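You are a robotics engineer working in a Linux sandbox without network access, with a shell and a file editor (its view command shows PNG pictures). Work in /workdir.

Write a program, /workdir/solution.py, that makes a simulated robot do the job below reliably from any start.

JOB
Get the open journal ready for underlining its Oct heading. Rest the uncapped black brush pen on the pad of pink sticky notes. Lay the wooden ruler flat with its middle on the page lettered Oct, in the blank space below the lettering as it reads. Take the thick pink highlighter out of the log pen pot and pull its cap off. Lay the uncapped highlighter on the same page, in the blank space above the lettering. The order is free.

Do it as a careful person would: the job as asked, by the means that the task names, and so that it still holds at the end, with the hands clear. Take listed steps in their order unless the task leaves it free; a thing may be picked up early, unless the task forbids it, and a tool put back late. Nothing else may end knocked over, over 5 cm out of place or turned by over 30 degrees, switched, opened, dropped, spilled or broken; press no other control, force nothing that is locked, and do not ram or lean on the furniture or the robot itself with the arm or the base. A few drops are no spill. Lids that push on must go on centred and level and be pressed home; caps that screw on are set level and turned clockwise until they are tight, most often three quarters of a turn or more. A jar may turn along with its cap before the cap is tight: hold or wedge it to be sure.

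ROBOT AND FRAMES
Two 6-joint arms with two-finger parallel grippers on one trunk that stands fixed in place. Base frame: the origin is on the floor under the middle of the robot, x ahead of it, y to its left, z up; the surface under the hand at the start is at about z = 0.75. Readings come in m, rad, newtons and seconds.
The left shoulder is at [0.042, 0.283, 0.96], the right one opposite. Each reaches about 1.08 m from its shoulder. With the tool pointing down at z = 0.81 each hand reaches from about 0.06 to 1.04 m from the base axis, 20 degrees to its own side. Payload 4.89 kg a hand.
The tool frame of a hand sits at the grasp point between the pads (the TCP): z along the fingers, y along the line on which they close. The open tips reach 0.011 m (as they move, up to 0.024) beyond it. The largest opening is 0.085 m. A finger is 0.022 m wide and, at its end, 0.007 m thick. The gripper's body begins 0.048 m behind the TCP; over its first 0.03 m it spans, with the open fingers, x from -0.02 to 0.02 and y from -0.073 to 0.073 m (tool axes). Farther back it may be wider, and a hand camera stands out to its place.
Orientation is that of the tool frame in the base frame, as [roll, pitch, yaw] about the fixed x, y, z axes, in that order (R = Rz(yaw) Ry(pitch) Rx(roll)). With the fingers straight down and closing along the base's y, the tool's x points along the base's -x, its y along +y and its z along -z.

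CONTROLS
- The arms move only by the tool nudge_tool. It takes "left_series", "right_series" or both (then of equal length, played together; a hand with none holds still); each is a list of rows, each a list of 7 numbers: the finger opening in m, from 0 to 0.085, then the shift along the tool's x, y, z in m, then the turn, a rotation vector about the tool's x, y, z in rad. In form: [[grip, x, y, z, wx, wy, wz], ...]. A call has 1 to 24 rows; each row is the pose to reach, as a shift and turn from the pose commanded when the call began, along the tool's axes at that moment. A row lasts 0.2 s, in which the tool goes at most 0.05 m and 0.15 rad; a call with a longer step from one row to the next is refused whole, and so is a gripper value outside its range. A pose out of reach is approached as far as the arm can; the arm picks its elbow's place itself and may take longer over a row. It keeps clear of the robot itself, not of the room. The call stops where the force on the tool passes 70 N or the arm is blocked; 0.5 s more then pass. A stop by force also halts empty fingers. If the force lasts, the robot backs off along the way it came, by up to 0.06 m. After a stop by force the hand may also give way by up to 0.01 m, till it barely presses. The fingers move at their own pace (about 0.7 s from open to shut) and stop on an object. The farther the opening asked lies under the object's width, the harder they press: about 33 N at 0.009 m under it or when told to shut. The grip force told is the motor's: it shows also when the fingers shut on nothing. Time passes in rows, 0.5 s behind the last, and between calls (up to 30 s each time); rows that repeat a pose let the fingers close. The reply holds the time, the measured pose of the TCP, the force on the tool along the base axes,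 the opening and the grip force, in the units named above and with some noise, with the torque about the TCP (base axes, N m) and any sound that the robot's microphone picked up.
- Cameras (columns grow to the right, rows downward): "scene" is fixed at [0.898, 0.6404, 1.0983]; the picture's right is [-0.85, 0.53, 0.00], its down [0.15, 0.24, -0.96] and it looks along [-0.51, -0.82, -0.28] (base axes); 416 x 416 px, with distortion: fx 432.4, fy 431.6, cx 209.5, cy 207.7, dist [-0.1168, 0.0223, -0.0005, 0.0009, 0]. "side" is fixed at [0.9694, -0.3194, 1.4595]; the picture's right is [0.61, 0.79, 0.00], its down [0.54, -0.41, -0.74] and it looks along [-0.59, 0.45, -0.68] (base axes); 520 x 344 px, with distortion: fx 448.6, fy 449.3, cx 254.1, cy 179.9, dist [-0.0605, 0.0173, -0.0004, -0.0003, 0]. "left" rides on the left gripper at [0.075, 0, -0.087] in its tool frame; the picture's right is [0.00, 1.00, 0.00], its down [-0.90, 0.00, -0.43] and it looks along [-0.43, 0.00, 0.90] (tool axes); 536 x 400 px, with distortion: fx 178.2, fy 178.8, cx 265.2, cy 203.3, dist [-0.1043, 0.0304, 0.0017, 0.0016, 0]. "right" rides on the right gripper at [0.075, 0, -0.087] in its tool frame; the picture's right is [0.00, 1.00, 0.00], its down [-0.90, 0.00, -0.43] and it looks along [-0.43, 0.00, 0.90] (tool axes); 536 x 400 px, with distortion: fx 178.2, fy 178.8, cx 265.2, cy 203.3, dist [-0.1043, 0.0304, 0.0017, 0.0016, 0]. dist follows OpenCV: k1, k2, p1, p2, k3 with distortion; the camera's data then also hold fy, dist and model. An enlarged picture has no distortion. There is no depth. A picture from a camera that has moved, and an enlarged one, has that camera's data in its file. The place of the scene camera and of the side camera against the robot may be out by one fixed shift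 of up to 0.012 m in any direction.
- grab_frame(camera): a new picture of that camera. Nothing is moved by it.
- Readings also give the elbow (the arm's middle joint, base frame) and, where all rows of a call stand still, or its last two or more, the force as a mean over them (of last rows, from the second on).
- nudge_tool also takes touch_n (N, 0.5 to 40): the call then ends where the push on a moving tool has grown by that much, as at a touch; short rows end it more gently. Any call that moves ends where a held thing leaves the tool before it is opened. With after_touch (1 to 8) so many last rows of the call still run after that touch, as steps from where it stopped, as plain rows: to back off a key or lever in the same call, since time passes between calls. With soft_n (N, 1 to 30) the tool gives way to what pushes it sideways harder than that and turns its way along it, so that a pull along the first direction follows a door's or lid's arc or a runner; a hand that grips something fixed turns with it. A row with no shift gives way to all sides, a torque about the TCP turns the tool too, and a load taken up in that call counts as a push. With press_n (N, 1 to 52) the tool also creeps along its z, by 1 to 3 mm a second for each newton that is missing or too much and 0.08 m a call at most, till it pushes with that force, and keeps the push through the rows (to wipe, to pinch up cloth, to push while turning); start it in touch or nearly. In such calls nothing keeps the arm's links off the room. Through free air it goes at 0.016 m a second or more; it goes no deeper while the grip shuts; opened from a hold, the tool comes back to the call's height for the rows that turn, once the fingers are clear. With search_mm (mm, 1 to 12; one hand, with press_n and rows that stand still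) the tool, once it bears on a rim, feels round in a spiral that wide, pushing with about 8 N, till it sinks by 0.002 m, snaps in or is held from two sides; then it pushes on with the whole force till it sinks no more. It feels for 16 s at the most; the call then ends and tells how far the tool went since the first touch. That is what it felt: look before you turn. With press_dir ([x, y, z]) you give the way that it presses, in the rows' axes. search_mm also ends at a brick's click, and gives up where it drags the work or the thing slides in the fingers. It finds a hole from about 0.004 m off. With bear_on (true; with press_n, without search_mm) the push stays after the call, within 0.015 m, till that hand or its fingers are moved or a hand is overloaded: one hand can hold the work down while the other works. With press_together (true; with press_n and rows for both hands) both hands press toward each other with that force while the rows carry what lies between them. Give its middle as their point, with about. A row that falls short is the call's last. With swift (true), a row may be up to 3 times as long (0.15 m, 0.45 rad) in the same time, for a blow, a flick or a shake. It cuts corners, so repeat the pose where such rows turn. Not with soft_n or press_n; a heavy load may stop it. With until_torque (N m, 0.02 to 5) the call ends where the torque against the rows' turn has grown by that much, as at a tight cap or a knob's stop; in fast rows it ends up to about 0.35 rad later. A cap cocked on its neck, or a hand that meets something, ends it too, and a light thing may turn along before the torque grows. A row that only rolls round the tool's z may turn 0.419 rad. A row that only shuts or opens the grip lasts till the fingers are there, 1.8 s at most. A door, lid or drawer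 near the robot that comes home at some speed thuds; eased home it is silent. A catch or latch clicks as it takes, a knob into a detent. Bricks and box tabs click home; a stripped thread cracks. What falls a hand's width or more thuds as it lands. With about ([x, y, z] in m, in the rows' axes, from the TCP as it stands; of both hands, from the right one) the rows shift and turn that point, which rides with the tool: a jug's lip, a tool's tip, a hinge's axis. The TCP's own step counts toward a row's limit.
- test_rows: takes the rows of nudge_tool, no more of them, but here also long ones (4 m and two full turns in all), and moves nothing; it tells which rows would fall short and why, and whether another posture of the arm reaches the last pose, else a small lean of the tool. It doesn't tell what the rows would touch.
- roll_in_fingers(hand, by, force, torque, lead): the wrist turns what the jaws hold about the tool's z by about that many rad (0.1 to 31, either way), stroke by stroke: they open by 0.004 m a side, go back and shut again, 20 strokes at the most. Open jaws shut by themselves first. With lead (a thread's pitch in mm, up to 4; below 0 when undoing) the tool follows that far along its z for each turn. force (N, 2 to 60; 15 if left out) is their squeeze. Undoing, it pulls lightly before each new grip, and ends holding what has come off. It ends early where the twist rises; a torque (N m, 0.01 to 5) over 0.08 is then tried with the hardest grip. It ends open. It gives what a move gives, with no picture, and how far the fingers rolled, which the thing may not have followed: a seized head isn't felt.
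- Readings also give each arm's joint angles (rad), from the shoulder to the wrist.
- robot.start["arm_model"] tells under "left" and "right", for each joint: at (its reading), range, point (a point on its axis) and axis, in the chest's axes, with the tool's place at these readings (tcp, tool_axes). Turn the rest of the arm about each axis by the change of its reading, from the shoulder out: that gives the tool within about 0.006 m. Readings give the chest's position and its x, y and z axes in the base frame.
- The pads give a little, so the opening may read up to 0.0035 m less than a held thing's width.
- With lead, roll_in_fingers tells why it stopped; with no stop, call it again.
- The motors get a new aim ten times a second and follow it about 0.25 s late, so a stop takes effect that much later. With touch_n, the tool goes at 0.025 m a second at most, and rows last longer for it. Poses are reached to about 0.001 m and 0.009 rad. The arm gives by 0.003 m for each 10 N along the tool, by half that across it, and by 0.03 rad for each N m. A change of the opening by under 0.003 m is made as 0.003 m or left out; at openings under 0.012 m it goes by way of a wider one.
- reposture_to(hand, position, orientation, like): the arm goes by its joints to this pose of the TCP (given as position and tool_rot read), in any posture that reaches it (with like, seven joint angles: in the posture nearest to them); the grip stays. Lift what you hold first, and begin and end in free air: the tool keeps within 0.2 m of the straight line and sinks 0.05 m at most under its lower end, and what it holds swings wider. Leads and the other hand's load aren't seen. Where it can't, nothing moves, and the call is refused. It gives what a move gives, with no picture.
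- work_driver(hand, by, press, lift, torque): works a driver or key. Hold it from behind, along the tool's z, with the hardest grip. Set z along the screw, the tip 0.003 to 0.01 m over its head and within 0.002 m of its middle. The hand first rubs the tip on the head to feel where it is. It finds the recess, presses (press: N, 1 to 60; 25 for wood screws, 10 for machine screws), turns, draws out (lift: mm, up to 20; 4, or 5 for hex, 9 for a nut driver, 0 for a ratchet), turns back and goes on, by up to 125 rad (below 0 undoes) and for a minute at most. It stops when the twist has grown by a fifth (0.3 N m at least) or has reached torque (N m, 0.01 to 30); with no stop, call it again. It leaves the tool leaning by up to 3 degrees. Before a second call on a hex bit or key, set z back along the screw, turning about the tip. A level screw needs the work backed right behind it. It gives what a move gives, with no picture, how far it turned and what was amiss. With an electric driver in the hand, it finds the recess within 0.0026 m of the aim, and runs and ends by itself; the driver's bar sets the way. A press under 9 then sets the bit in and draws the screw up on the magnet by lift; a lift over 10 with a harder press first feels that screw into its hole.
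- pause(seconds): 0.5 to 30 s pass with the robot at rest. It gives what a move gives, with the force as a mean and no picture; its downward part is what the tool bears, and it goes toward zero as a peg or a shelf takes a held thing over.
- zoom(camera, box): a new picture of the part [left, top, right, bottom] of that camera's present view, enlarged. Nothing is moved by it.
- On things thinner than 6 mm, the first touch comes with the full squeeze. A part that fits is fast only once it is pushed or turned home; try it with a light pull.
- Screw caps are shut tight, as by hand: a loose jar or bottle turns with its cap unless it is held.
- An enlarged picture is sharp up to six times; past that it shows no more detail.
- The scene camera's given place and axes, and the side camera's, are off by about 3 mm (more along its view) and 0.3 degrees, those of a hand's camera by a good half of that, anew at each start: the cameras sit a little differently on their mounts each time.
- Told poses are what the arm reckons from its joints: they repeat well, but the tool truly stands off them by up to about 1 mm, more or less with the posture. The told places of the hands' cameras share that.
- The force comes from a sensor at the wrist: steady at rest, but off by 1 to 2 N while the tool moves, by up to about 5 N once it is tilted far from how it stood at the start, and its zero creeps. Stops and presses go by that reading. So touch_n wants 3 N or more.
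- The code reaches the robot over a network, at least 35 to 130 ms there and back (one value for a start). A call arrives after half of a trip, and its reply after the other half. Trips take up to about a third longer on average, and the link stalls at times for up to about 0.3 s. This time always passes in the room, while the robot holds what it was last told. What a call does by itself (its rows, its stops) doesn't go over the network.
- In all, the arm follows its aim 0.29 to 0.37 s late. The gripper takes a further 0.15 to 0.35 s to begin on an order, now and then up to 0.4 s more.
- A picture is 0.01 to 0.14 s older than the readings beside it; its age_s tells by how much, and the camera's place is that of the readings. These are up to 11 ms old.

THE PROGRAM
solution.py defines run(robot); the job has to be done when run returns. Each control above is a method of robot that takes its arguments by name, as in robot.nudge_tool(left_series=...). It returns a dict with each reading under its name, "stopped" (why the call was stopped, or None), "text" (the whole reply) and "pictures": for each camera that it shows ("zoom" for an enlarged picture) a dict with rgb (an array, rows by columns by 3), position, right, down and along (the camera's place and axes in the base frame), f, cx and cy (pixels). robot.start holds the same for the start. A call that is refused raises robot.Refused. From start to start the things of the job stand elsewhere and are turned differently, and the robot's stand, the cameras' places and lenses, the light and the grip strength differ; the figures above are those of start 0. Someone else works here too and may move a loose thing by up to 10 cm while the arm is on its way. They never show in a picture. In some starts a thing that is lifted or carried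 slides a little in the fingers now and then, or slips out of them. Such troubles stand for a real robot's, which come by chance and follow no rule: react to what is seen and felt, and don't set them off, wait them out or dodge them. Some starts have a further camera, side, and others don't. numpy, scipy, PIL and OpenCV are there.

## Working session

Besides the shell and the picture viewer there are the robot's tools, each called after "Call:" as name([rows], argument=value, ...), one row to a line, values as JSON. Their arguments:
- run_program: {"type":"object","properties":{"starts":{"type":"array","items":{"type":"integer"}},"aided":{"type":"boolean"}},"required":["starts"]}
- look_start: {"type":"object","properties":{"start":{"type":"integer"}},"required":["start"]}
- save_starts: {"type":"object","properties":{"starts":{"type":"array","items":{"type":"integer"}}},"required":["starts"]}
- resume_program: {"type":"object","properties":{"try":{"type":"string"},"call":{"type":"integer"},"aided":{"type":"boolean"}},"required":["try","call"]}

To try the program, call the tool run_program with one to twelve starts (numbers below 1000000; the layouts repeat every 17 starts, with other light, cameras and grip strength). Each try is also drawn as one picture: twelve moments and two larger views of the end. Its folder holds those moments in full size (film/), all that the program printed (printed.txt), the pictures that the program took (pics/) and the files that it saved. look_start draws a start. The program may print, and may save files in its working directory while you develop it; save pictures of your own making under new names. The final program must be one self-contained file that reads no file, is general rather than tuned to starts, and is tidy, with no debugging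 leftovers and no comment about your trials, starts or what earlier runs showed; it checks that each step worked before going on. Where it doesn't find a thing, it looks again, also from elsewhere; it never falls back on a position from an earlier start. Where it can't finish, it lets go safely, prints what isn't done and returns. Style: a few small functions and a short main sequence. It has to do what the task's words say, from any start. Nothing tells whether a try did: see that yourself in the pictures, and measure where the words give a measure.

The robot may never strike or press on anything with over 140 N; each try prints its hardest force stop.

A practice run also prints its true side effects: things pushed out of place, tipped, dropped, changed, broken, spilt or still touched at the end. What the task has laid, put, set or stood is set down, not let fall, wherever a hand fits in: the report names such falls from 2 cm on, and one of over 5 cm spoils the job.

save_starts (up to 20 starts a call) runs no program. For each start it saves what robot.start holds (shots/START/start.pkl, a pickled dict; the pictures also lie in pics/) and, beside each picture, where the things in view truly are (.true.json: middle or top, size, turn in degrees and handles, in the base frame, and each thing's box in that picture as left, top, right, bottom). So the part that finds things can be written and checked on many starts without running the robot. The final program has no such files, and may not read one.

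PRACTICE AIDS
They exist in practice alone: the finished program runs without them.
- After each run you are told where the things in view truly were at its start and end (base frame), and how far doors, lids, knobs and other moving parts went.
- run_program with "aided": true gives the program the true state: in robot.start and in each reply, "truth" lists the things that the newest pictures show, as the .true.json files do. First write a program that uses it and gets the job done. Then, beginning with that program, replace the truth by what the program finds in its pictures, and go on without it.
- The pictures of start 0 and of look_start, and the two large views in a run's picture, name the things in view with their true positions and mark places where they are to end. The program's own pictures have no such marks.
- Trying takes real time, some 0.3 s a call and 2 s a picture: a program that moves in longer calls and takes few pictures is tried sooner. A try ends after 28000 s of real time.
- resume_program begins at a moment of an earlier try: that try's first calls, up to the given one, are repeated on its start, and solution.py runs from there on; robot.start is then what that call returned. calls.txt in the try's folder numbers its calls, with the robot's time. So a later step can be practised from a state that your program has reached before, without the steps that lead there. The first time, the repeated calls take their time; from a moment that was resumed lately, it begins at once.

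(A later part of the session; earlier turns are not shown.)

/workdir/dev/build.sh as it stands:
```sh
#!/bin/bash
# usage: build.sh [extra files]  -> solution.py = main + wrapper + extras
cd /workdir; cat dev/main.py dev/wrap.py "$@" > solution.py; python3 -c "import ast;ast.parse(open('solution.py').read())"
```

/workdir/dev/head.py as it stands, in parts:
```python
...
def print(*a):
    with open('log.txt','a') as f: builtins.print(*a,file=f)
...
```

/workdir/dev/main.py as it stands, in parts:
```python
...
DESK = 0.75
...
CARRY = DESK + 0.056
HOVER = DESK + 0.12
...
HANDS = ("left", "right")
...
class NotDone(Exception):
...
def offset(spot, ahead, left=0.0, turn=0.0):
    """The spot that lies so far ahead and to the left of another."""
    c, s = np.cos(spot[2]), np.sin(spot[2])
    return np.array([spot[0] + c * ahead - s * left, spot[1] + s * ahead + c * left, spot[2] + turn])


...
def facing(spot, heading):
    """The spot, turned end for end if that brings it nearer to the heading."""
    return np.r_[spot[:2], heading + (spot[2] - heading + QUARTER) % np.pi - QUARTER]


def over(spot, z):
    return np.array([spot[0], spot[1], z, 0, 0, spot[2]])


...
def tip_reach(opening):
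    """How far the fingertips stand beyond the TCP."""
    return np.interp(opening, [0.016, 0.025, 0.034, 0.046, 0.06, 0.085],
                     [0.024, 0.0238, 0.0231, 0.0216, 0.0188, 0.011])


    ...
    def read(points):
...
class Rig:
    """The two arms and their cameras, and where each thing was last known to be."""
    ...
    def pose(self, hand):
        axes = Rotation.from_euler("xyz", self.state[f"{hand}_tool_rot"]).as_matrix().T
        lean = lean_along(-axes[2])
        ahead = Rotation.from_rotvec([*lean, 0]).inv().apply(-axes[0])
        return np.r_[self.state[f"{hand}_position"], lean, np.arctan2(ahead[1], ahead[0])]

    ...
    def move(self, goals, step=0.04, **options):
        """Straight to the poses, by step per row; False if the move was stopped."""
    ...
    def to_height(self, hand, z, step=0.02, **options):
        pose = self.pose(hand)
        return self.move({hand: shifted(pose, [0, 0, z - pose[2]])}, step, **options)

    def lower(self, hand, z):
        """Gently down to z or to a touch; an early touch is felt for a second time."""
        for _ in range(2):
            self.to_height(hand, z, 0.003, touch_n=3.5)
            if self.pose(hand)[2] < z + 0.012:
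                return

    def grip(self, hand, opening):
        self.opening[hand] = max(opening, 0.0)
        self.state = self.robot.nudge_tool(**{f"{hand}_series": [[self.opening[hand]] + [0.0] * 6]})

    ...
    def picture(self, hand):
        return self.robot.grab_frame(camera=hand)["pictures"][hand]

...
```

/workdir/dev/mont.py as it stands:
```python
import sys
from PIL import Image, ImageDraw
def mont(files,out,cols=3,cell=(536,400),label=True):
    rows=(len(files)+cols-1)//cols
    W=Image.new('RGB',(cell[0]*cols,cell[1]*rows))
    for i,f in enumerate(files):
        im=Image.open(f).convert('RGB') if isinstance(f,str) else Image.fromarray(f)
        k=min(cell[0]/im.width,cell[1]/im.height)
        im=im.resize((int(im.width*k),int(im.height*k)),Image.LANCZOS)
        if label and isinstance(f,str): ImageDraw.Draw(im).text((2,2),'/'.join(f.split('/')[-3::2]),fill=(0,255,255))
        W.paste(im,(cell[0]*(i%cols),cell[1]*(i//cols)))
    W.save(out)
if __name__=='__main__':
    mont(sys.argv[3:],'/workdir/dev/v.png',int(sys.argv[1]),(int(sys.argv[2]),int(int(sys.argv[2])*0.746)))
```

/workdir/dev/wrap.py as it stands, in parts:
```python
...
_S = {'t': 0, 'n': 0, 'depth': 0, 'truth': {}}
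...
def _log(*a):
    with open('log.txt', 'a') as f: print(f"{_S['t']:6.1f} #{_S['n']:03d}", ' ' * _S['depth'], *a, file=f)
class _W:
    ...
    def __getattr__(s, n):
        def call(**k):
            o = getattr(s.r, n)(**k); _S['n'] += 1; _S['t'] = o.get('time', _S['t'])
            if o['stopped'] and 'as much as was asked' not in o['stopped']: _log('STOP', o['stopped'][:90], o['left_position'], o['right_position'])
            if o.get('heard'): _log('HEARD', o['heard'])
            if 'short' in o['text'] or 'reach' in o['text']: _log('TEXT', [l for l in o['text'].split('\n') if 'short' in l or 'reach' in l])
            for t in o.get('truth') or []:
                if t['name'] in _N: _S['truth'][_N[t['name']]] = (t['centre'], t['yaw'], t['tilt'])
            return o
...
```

View /workdir/runs/011_start0/film.png

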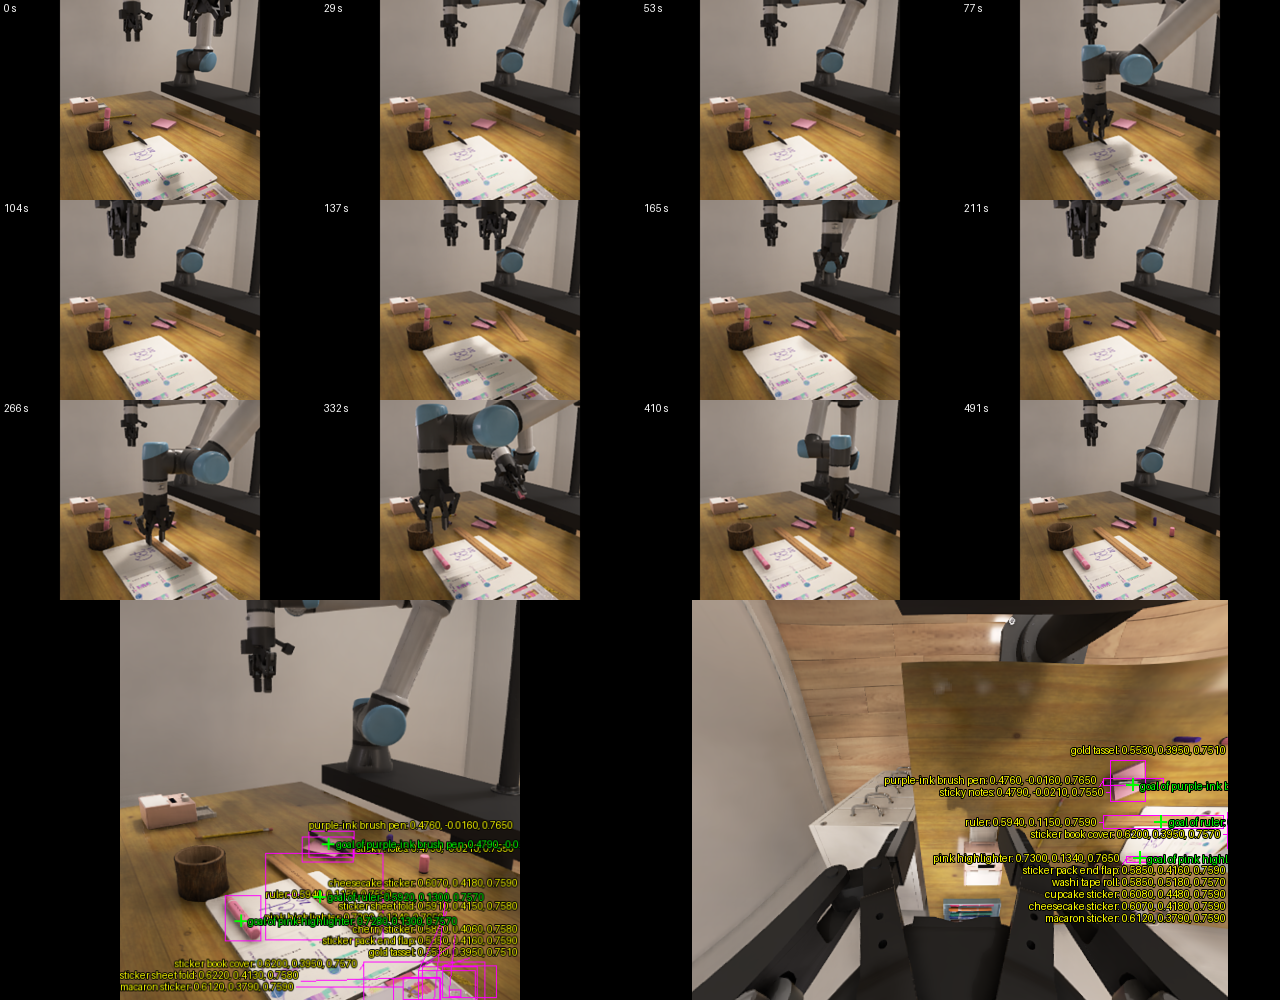

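```bash
cd /workdir; grep -E "pick" runs/011_start0/log.txt | sed -E "s/\{.*('ruler': \([^)]*\)).*/\1/" | cut -c1-200; cd runs/011_start0/pics; python3 /workdir/dev/mont.py 3 536 108_zoom.png 111_left.png 126_left.png 155_left.png 244_zoom.png 248_zoom.png 060_left.png 002_left.png 241_zoom.png; sed -n '108,118p' ../calls.txt | cut -c1-300
```

```text
  79.0 #053   pick ( left brush pen [0.6304 0.0364 1.5564] 0.000) -> True 'ruler': ([0.366, 0.023, 0.751], -85.0, 0)
 123.4 #078   pick ( left ruler [ 0.3672  0.0211 -1.4778] 0.000) -> True 'ruler': ([0.366, 0.023, 0.752], -85.0, 0)
 153.4 #095   pick ( left ruler [0.381  0.0252 1.2038] 0.000) -> False 'ruler': ([0.386, 0.024, 0.751], -111.0, 0)
 180.4 #107   pick ( left ruler [0.3873 0.0224 1.21  ] 0.000) -> False 'ruler': ([0.384, 0.025, 0.751], -111.0, 0)
 206.2 #120   pick ( left ruler [0.3853 0.0231 1.2113] 0.070) -> False 'ruler': ([0.388, 0.023, 0.751], -111.0, 0)
 231.4 #133   pick ( left ruler [0.3875 0.0226 1.2076] -0.070) -> False 'ruler': ([0.382, 0.026, 0.751], -113.0, 0)
 254.3 #145   pick ( left ruler [0.3823 0.0238 1.1842] 0.000) -> True 'ruler': ([0.384, 0.025, 0.752], -112.0, 0)
 405.4 #226   pick ( right highlighter's cap [ 0.598  -0.1145 -0.8798]) -> True 'ruler': ([0.594, 0.115, 0.759], -90.0, 1)
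108 182.5 s nudge_tool
109 185.4 s nudge_tool
110 185.5 s zoom
111 188.4 s nudge_tool
112 188.5 s zoom
113 191.8 s nudge_tool
114 193.6 s nudge_tool
115 193.6 s grab_frame
116 198.3 s nudge_tool
117 199.4 s nudge_tool
118 202.9 s nudge_tool
```

View /workdir/dev/v.png

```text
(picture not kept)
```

```bash
cd /workdir; ls runs runs/011_start0; sed -n '70,135p' runs/011_start0/calls.txt | tr '\n' ';'; echo; grep -n "def \|touch\|grip" dev/mech2.py | head -40; cat dev/lib0.py | head -80
```

```text
runs:
002_start0
003_start0
004_start1
004_start2
004_start3
004_start4
004_start5
004_start6
004_start7
004_start8
005_start1
005_start3
005_start6
006_start4
006_start7
006_start8
007_start4
011_start0

runs/011_start0:
calls.txt
film
film.png
log.txt
pics
printed.txt
solution.py
70 108.3 s nudge_tool;71 108.3 s zoom;72 112.1 s nudge_tool;73 113.8 s nudge_tool;74 113.9 s grab_frame;75 117.5 s nudge_tool;76 121.0 s nudge_tool;77 121.9 s nudge_tool;78 123.4 s nudge_tool;79 124.5 s nudge_tool;80 127.2 s nudge_tool;81 128.4 s nudge_tool;82 130.3 s nudge_tool;83 134.6 s nudge_tool;84 134.7 s zoom;85 137.4 s nudge_tool;86 137.4 s zoom;87 138.8 s nudge_tool;88 138.8 s zoom;89 142.2 s nudge_tool;90 143.9 s nudge_tool;91 143.9 s grab_frame;92 147.6 s nudge_tool;93 151.0 s nudge_tool;94 151.9 s nudge_tool;95 153.4 s nudge_tool;96 155.5 s nudge_tool;97 158.4 s nudge_tool;98 158.5 s zoom;99 161.4 s nudge_tool;100 161.5 s zoom;101 164.9 s nudge_tool;102 166.6 s nudge_tool;103 166.7 s grab_frame;104 170.3 s nudge_tool;105 173.8 s nudge_tool;106 174.7 s nudge_tool;107 180.4 s nudge_tool;108 182.5 s nudge_tool;109 185.4 s nudge_tool;110 185.5 s zoom;111 188.4 s nudge_tool;112 188.5 s zoom;113 191.8 s nudge_tool;114 193.6 s nudge_tool;115 193.6 s grab_frame;116 198.3 s nudge_tool;117 199.4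 s nudge_tool;118 202.9 s nudge_tool;119 203.8 s nudge_tool;120 206.2 s nudge_tool;121 208.3 s nudge_tool;122 211.3 s nudge_tool;123 211.3 s zoom;124 214.3 s nudge_tool;125 214.3 s zoom;126 217.7 s nudge_tool;127 219.4 s nudge_tool;128 219.4 s grab_frame;129 224.1 s nudge_tool;130 225.4 s nudge_tool;131 228.8 s nudge_tool;132 229.8 s nudge_tool;133 231.4 s nudge_tool;134 233.5 s nudge_tool;135 236.7 s nudge_tool;
5:def down(yaw):
9:    def __init__(s, robot):
10:        s.r = robot; s.s = robot.start; s.grip = {h: min(0.085, s.s[h+'_gripper_width']) for h in ('left','right')}
12:    def pose(s, h):
14:    def move(s, goals, step=0.04, hold=0, **kw):
19:            if g is not None: s.grip[h] = g
23:        s.s = s.r.nudge_tool(**{h + '_series': [[s.grip[h], *map(float, a * f), *map(float, b * f)] for f in fr] for h, (a, b) in d.items()}, **kw)
25:    def pic(s, cam, name, box=None):
33:def print(*a):
35:def see(g, cam, box=None):
42:def show(g, tag, names=()):
44:    print(tag, s['time'], s['stopped'], '| L', s['left_position'], s['left_force'], s['left_gripper_width'], s['left_gripper_force'], '| R', s['right_position'], s['right_force'], s['right_gripper_width'], s['right_gripper_force'], [ (k,v) for k,v in s.items() if 'sound' in k or 'heard' in k])
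49:def up(g, h, d, w=None, **k):
51:def run(robot):
58:    g.move({'right': ([c[0], c[1], 0.77], down(np.pi/2), 0.034)}, step=0.003, touch_n=4); show(g, 'pen touch', [PEN])
60:    g.s = robot.nudge_tool(right_series=[[0.0] * 7]); g.grip['right'] = 0; show(g, 'pen shut', [PEN])
65:    up(g, 'right', -0.03, step=0.002, touch_n=3); show(g, 'pen down', [PEN, PAD])
75:    up(g, 'left', -0.02, step=0.002, touch_n=4); show(g, 'ruler touch', [RUL])
77:    g.s = robot.nudge_tool(left_series=[[0.024] + [0.0] * 6]); g.grip['left'] = 0.024; show(g, 'ruler shut', [RUL])
82:    up(g, 'left', -0.04, step=0.002, touch_n=3); show(g, 'ruler down', [RUL])
94:    g.s = robot.nudge_tool(right_series=[[0.0] * 7]); g.grip['right'] = 0; show(g, 'cap shut', [HL, CAP])
104:    g.s = robot.nudge_tool(left_series=[[0.0] * 7]); g.grip['left'] = 0; show(g, 'barrel shut', [HL, CAP]); see(g, 'side')
113:    up(g, 'left', -0.03, step=0.002, touch_n=3); show(g, 'hl down', [HL])
117:    up(g, 'right', -0.03, step=0.002, touch_n=3); show(g, 'cap down', [HL, CAP])
import pickle
import numpy as np
from scipy.spatial.transform import Rotation as Rot

def down(yaw):
    return Rot.from_euler('z', yaw).as_matrix() @ np.diag([-1.0, 1.0, -1.0])

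class Rig:
    def __init__(s, robot):
        s.r = robot; s.s = robot.start; s.grip = {h: min(0.085, s.s[h+'_gripper_width']) for h in ('left','right')}
        s.n = 0
    def pose(s, h):
        return np.array(s.s[h+'_position']), Rot.from_euler('xyz', s.s[h+'_tool_rot']).as_matrix()
    def move(s, goals, step=0.04, hold=0, **kw):
        d = {}; n = 1
        for h, (p, R, g) in goals.items():
            p0, R0 = s.pose(h)
            p = p0 if p is None else np.array(p); R = R0 if R is None else R
            if g is not None: s.grip[h] = g
            d[h] = R0.T @ (p - p0), Rot.from_matrix(R0.T @ R).as_rotvec()
            n = max(n, int(np.ceil(np.linalg.norm(d[h][0]) / step)), int(np.ceil(np.linalg.norm(d[h][1]) / 0.14)))
        fr = [i / n for i in range(1, n + 1)] + [1.0] * hold
        s.s = s.r.nudge_tool(**{h + '_series': [[s.grip[h], *map(float, a * f), *map(float, b * f)] for f in fr] for h, (a, b) in d.items()}, **kw)
        return s.s
    def pic(s, cam, name, box=None):
        r = s.r.grab_frame(camera=cam) if box is None else s.r.zoom(camera=cam, box=box)
        p = r['pictures'][cam if box is None else 'zoom']
        pickle.dump((dict(p), r.get('truth')), open(f'x_{name}.pkl', 'wb'))
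        return r
```

```bash
cd /workdir/dev; python3 - <<'E'
s=open('wrap.py').read()
s=s.replace("            if o.get('heard')","""            if n == 'nudge_tool':
                with open('moves.txt', 'a') as f:
                    for h in HANDS:
                        if h + '_series' in k: print(f"{_S['t']:6.1f} #{_S['n']:03d}", h[0], len(k[h + '_series']), round(k[h + '_series'][-1][0], 4), o[h + '_position'], o[h + '_tool_rot'], o[h + '_force'], o[h + '_moment'], o[h + '_gripper_width'], o[h + '_gripper_force'], (o['stopped'] or '')[28:60], file=f)
            if o.get('heard')""")
open('wrap.py','w').write(s)
E
cat > x_ruler.py <<'E'

def _run(robot):
    rig = Rig(robot); h = 'left'; op = 0.052
    rig.opening[h] = op
    for clear, side in [(0.0003, 0.006), (0.0003, 0), (-0.0003, 0.006), (-0.0003, 0), (-0.0003, -0.006), (-0.0008, 0.006), (-0.0008, 0), (-0.0008, -0.006), (-0.0013, 0.006), (-0.0013, 0)]:
        rig.picture(h)
        c, yaw, _ = _S['truth']['ruler']
        spot = offset(facing(np.r_[c[:2], np.radians(yaw)], 0), 0, side)
        rig.move({h: over(spot, CARRY)}, 0.02)
        rig.lower(h, DESK + tip_reach(op) - 0.008)
        z0 = rig.pose(h)[2]; f0 = rig.state['left_force']
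        rig.to_height(h, z0 + tip_reach(0.034) - tip_reach(op) + clear)
        z1 = rig.pose(h)[2]
        rig.grip(h, 0.022)
        _log('TEST', clear, side, 'touch', z0, f0, 'z', z1, 'after', rig.state['left_position'], rig.state['left_tool_rot'], rig.state['left_force'], rig.state['left_gripper_width'], rig.state['left_gripper_force'])
        rig.grip(h, op)
        rig.to_height(h, HOVER)
E
./build.sh dev/x_ruler.py
```

```text
(no output)
```

Call:
resume_program(try="011_start0", call=90, aided=true)

```text
start 0: the program ran to its end; ended at 254 s after 70 calls; force stops 0; side effects: none; picture: runs/012_start0/film.png
truly, at the start (base frame, m): purple-ink brush pen middle [0.628, 0.042, 0.761], turned -1.0 degrees; sticky notes middle [0.479, -0.021, 0.755], turned 26.0 degrees; ruler middle [0.366, 0.023, 0.751], turned -85.0 degrees; october page foot space top [0.592, 0.13, 0.757], turned -90.0 degrees; pink highlighter middle [0.73, 0.027, 0.818], turned 77.0 degrees; october page heading space top [0.728, 0.13, 0.757], turned -90.0 degrees; striped planet sticker middle [0.571, 0.229, 0.766], turned -90.0 degrees; coral sunburst sticker middle [0.569, 0.255, 0.766], turned -90.0 degrees; pencil middle [0.61, -0.2, 0.754], turned -12.0 degrees; slim teal star sticker middle [0.59, 0.242, 0.766], turned -90.0 degrees; thermal printer design dial middle [0.679, -0.352, 0.807], turned to -0.0 degrees (shut -45.0, open 45.0); purple pen cap middle [0.601, -0.112, 0.755], turned 32.0 degrees; tracker page fold middle [0.656, 0.241, 0.766], turned to -0.6 degrees (shut 0.0, open 60.0); pink highlighter cap middle [0.725, 0.035, 0.866], turned 77.0 degrees; tracker page fold middle [0.656, 0.217, 0.764], turned to 0.0 degrees (shut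 0.0, open 60.0); tracker page middle [0.656, 0.205, 0.761], turned to -0.3 degrees (shut 0.0, open 124.0)
truly, at the end (base frame, m): purple-ink brush pen middle [0.476, -0.016, 0.765], turned 3.0 degrees; sticky notes middle [0.479, -0.021, 0.755], turned 26.0 degrees; ruler middle [0.375, 0.027, 0.751], turned -110.0 degrees; october page foot space top [0.592, 0.13, 0.757], turned -90.0 degrees; pink highlighter middle [0.73, 0.028, 0.818], turned 77.0 degrees; october page heading space top [0.728, 0.13, 0.757], turned -90.0 degrees; purple pen cap middle [0.601, -0.112, 0.755], turned 32.0 degrees; striped planet sticker middle [0.571, 0.229, 0.766], turned -90.0 degrees; coral sunburst sticker middle [0.569, 0.255, 0.766], turned -90.0 degrees; october page middle [0.655, 0.129, 0.757], turned to -0.0 degrees (shut 0.0, open 178.0); bullet journal middle [0.655, 0.13, 0.753], turned -90.0 degrees; slim teal star sticker middle [0.59, 0.242, 0.766], turned -90.0 degrees; pencil middle [0.61, -0.2, 0.754], turned -12.0 degrees; tracker page middle [0.656, 0.205, 0.761], turned to -0.3 degrees (shut 0.0, open 124.0); pink highlighter cap middle [0.725, 0.035, 0.866], turned 77.0 degrees; tracker page fold middle [0.656, 0.217, 0.764], turned to 0.0 degrees (shut 0.0, open 60.0)
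truly, parts that move: thermal printer design dial turns from -45 (shut) to 45 (open) degrees: -0 at the start, -0 to -0 on the way, -0 at the end; tracker page fold turns from 0 (shut) to 60 (open) degrees: -0.6 at the start, -0.6 to -0.6 on the way, -0.6 at the end; tracker page fold turns from 0 (shut) to 60 (open) degrees: 0 at the start, 0 to 0 on the way, 0 at the end; tracker page turns from 0 (shut) to 124 (open) degrees: -0.3 at the start, -0.3 to -0.3 on the way, -0.3 at the end; thermal printer lid turns from 0 (shut) to 105 (open) degrees: -0 at the start, -0 to -0 on the way, -0 at the end; tracker page fold turns from 0 (shut) to 60 (open) degrees: 0.8 at the start, 0.8 to 0.8 on the way, 0.8 at the end; october page turns from 0 (shut) to 178 (open) degrees: -0 at the start, -0 to -0 on the way, -0 at the end; sticker pack end flap turns from 0 (shut) to 178 (open) degrees: -0 at the start, -0 to -0 on the way, -0 at the end
```

```bash
cd /workdir; cat runs/012_start0/log.txt | cut -c1-230; head -14 runs/012_start0/moves.txt
```

```text
 151.3 #005  TEST 0.0003 0.006 touch 0.7705 [0.2, 0.0, 1.3] z 0.7736 after [0.3748, 0.0286, 0.7767] [3.138, -0.005, -1.936] [-0.3, -0.1, 8.3] 0.0227 0.9
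 163.5 #012  TEST 0.0003 0 touch 0.7704 [-0.1, -0.1, 1.8] z 0.7738 after [0.3752, 0.0282, 0.7765] [-3.14, 0.002, -1.937] [0.0, 0.9, 7.7] 0.0224 0.1
 174.6 #019  TEST -0.0003 0.006 touch 0.7703 [0.6, -0.5, 1.8] z 0.7725 after [0.3737, 0.0274, 0.7767] [-3.14, 0.002, -1.937] [-1.4, 1.7, 10.7] 0.02 2.3
 185.6 #026  grip left 0.0339 32.7 [0.3792, 0.0262, 0.773] [0.2, 0.0, 0.9]
 185.6 #026  TEST -0.0003 0 touch 0.7704 [-0.3, 0.4, 2.0] z 0.7728 after [0.3792, 0.0262, 0.773] [-3.141, 0.002, -1.944] [0.2, 0.0, 0.9] 0.0339 32.7
 196.5 #033  TEST -0.0003 -0.006 touch 0.7704 [0.3, 0.1, 1.8] z 0.7726 after [0.3861, 0.0234, 0.777] [3.14, -0.007, -1.937] [1.7, -1.0, 10.2] 0.0216 8.5
 207.7 #040  TEST -0.0008 0.006 touch 0.7706 [-0.2, -0.1, 1.5] z 0.7724 after [0.3742, 0.0277, 0.7765] [-3.135, 0.002, -1.935] [-1.3, 1.1, 11.8] 0.0203 3.3
 218.0 #047  grip left 0.0339 33.3 [0.3782, 0.0257, 0.773] [-0.3, -0.3, 2.6]
 218.0 #047  TEST -0.0008 0 touch 0.7704 [-0.1, -0.2, 1.7] z 0.7726 after [0.3782, 0.0257, 0.773] [3.139, 0.002, -1.936] [-0.3, -0.3, 2.6] 0.0339 33.3
 229.5 #054  TEST -0.0008 -0.006 touch 0.7704 [0.1, 0.0, 2.0] z 0.7724 after [0.3855, 0.0228, 0.7761] [-3.139, 0.0, -1.943] [0.5, 0.2, 9.8] 0.0227 0.0
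 240.4 #061  grip left 0.0339 32.9 [0.3751, 0.0259, 0.7733] [0.3, -0.2, 4.1]
 240.4 #061  TEST -0.0013 0.006 touch 0.7704 [-0.5, 0.3, 2.7] z 0.7717 after [0.3751, 0.0259, 0.7733] [3.14, 0.001, -1.914] [0.3, -0.2, 4.1] 0.0339 32.9
 250.9 #068  grip left 0.0339 33.0 [0.3753, 0.027, 0.7731] [0.5, -0.8, 3.2]
 250.9 #068  TEST -0.0013 0 touch 0.7706 [-0.3, 0.1, 1.8] z 0.7715 after [0.3753, 0.027, 0.7731] [3.14, 0.002, -1.923] [0.5, -0.8, 3.2] 0.0339 33.0
 254.1 #070  cpu 0.662645518
 145.4 #002 l 4 0.052 [0.374, 0.029, 0.806] [3.135, -0.005, -1.935] [0.2, -0.3, 1.4] [0.03, 0.01, 0.03] 0.052 0.0 
 148.9 #003 l 15 0.052 [0.3745, 0.0291, 0.7705] [3.136, -0.005, -1.935] [0.2, 0.0, 1.3] [0.01, 0.03, 0.0] 0.0525 0.1 ): the force on the tool changed
 149.8 #004 l 1 0.052 [0.3744, 0.0291, 0.7736] [3.134, -0.005, -1.936] [0.4, -0.3, 0.8] [0.02, 0.06, 0.02] 0.0525 0.1 
 151.3 #005 l 1 0.022 [0.3748, 0.0286, 0.7767] [3.138, -0.005, -1.936] [-0.3, -0.1, 8.3] [0.04, -0.01, -0.02] 0.0227 0.9 
 153.2 #006 l 1 0.052 [0.3749, 0.0286, 0.777] [3.136, -0.005, -1.936] [0.0, -0.3, 0.7] [0.02, 0.0, -0.01] 0.0525 0.2 
 154.9 #007 l 5 0.052 [0.3738, 0.0295, 0.8667] [3.136, -0.005, -1.936] [0.2, -0.3, 0.3] [0.03, 0.05, 0.01] 0.0525 0.0 
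 156.5 #009 l 4 0.052 [0.3744, 0.0289, 0.8059] [-3.138, 0.002, -1.936] [0.2, -0.1, 1.0] [0.01, 0.02, 0.02] 0.0525 0.1 
 160.0 #010 l 15 0.052 [0.3746, 0.029, 0.7704] [-3.14, 0.002, -1.936] [-0.1, -0.1, 1.8] [0.01, 0.04, -0.01] 0.0525 0.3 ): the force on the tool changed
 160.9 #011 l 1 0.052 [0.3746, 0.0289, 0.7738] [-3.138, 0.002, -1.936] [0.4, -0.3, 1.2] [0.04, 0.05, 0.0] 0.0525 0.0 
 163.5 #012 l 1 0.022 [0.3752, 0.0282, 0.7765] [-3.14, 0.002, -1.937] [0.0, 0.9, 7.7] [-0.01, 0.09, -0.01] 0.0224 0.1 
 165.4 #013 l 1 0.052 [0.3752, 0.0281, 0.7767] [-3.141, 0.002, -1.937] [0.0, 0.1, 0.6] [0.01, 0.0, -0.01] 0.0525 0.0 
 167.1 #014 l 5 0.052 [0.3741, 0.0288, 0.8666] [-3.14, 0.002, -1.937] [0.0, -0.4, 0.6] [0.05, 0.03, 0.01] 0.0525 0.1 
 168.7 #016 l 4 0.052 [0.374, 0.028, 0.8059] [-3.141, 0.002, -1.937] [0.0, 0.0, 1.2] [-0.01, -0.02, 0.0] 0.0525 0.1 
 172.1 #017 l 15 0.052 [0.3737, 0.028, 0.7703] [-3.141, 0.002, -1.937] [0.6, -0.5, 1.8] [0.02, 0.02, 0.02] 0.0525 0.1 ): the force on the tool changed
```

```bash
cd /workdir; cat dev/mech2.py | head -50; grep -n "ruler\|RUL" dev/mech1.py; grep -il "70 N\|force on the tool passed\|passed" runs/00*/log.txt runs/00*/printed.txt; grep -h -B2 -i "passed\|70 N\|over " runs/00[4-7]*/log.txt | cut -c1-260 | head -30
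```

```text
import pickle
import numpy as np
from scipy.spatial.transform import Rotation as Rot

def down(yaw):
    return Rot.from_euler('z', yaw).as_matrix() @ np.diag([-1.0, 1.0, -1.0])

class Rig:
    def __init__(s, robot):
        s.r = robot; s.s = robot.start; s.grip = {h: min(0.085, s.s[h+'_gripper_width']) for h in ('left','right')}
        s.n = 0
    def pose(s, h):
        return np.array(s.s[h+'_position']), Rot.from_euler('xyz', s.s[h+'_tool_rot']).as_matrix()
    def move(s, goals, step=0.04, hold=0, **kw):
        d = {}; n = 1
        for h, (p, R, g) in goals.items():
            p0, R0 = s.pose(h)
            p = p0 if p is None else np.array(p); R = R0 if R is None else R
            if g is not None: s.grip[h] = g
            d[h] = R0.T @ (p - p0), Rot.from_matrix(R0.T @ R).as_rotvec()
            n = max(n, int(np.ceil(np.linalg.norm(d[h][0]) / step)), int(np.ceil(np.linalg.norm(d[h][1]) / 0.14)))
        fr = [i / n for i in range(1, n + 1)] + [1.0] * hold
        s.s = s.r.nudge_tool(**{h + '_series': [[s.grip[h], *map(float, a * f), *map(float, b * f)] for f in fr] for h, (a, b) in d.items()}, **kw)
        return s.s
    def pic(s, cam, name, box=None):
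        r = s.r.grab_frame(camera=cam) if box is None else s.r.zoom(camera=cam, box=box)
        p = r['pictures'][cam if box is None else 'zoom']
        pickle.dump((dict(p), r.get('truth')), open(f'x_{name}.pkl', 'wb'))
        return r

T = {}
import builtins
def print(*a):
    with open('log.txt','a') as f: builtins.print(*a,file=f)
def see(g, cam, box=None):
    r = g.r.grab_frame(camera=cam) if box is None else g.r.zoom(camera=cam, box=box)
    for t in r['truth']:
        o = T.get(t['name'])
        if o and 'centre' in t and 'fold' not in t['name'] and np.linalg.norm(np.subtract(o['centre'], t['centre'])) > 0.012: print('   CHANGED', g.s['time'], t['name'], o['centre'], t['centre'], o.get('yaw'), t.get('yaw'))
        T[t['name']] = t
    return r
def show(g, tag, names=()):
    s = g.s
    print(tag, s['time'], s['stopped'], '| L', s['left_position'], s['left_force'], s['left_gripper_width'], s['left_gripper_force'], '| R', s['right_position'], s['right_force'], s['right_gripper_width'], s['right_gripper_force'], [ (k,v) for k,v in s.items() if 'sound' in k or 'heard' in k])
    for t in s.get('truth', []):
        if t['name'] in names: print('      ', t['name'], t.get('centre'), t.get('yaw'), t.get('tilt'), t.get('foot_top_z'))
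PARK = {'left': [0.45, 0.38, 1.03], 'right': [0.45, -0.38, 1.03]}
PEN, PAD, RUL, HL, CAP = 'purple-ink brush pen', 'sticky notes', 'ruler', 'pink highlighter', 'pink highlighter cap'
def up(g, h, d, w=None, **k):
    return g.move({h: (g.pose(h)[0] + [0, 0, d], None, w)}, **k)
42:PEN, PAD, RUL, HL, CAP = 'purple-ink brush pen', 'sticky notes', 'ruler', 'pink highlighter', 'pink highlighter cap'
63:    # ruler
65:        c = np.array(T[RUL]['centre']); a = (np.radians(T[RUL]['yaw']) + 0.75 * np.pi) % np.pi - 0.75 * np.pi
67:    c = np.array(T[RUL]['centre']); a = (np.radians(T[RUL]['yaw']) + 0.75 * np.pi) % np.pi - 0.75 * np.pi
69:    up(g, 'left', -0.02, step=0.002, touch_n=4); show(g, 'ruler touch', [RUL])
70:    up(g, 'left', 0.0017); show(g, 'ruler back', [RUL])
71:    g.s = robot.nudge_tool(left_series=[[0.024] + [0.0] * 6]); g.grip['left'] = 0.024; show(g, 'ruler shut', [RUL])
72:    up(g, 'left', 0.04); see(g, 'left'); up(g, 'left', 0.001); show(g, 'ruler up', [RUL])
76:    up(g, 'left', -0.04, step=0.002, touch_n=3); show(g, 'ruler down', [RUL])
77:    g.s = robot.nudge_tool(left_series=[[0.044] + [0.0] * 6]); show(g, 'ruler open', [RUL])
78:    up(g, 'left', 0.15, 0.044); see(g, 'left'); up(g, 'left', 0.02); show(g, 'ruler left', [RUL])
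113:    g.s = robot.pause(seconds=10); see(g, 'side'); g.s = robot.pause(seconds=1); show(g, 'end', [HL, CAP, PEN, RUL])
runs/007_start4/log.txt
fast press 0.7729 5.4 30.1 21.4 21.7 60.5 stopped in row 3 
   CHANGED 47.2 ruler [0.362, 0.259, 0.751] [0.363, 0.3, 0.751] 96.0 96.0
  STOP 54.0 stopped in row 1 (left hand): the force on the tool passed its limit at 71 N (the readings are from after the stop); the commanded pose is now the measured one [0.024 0.    0.    0.    0.    0.    0.   ] [0.3635, 0.3001, 0.7731] [0.5, 0.6, -0.1] 0.
slow press 0.7731 -0.1 30.8 21.3 21.2 21.4 21.1 21.5
  STOP 72.2 stopped in row 16 (left hand): the force on the tool passed its limit at 87 N (the readings are from after the stop); the commanded pose is now the measured one [ 0.024 -0.     0.     0.045  0.     0.     0.   ] [0.3602, 0.3001, 0.7734] [0.0, 0.1, 
```

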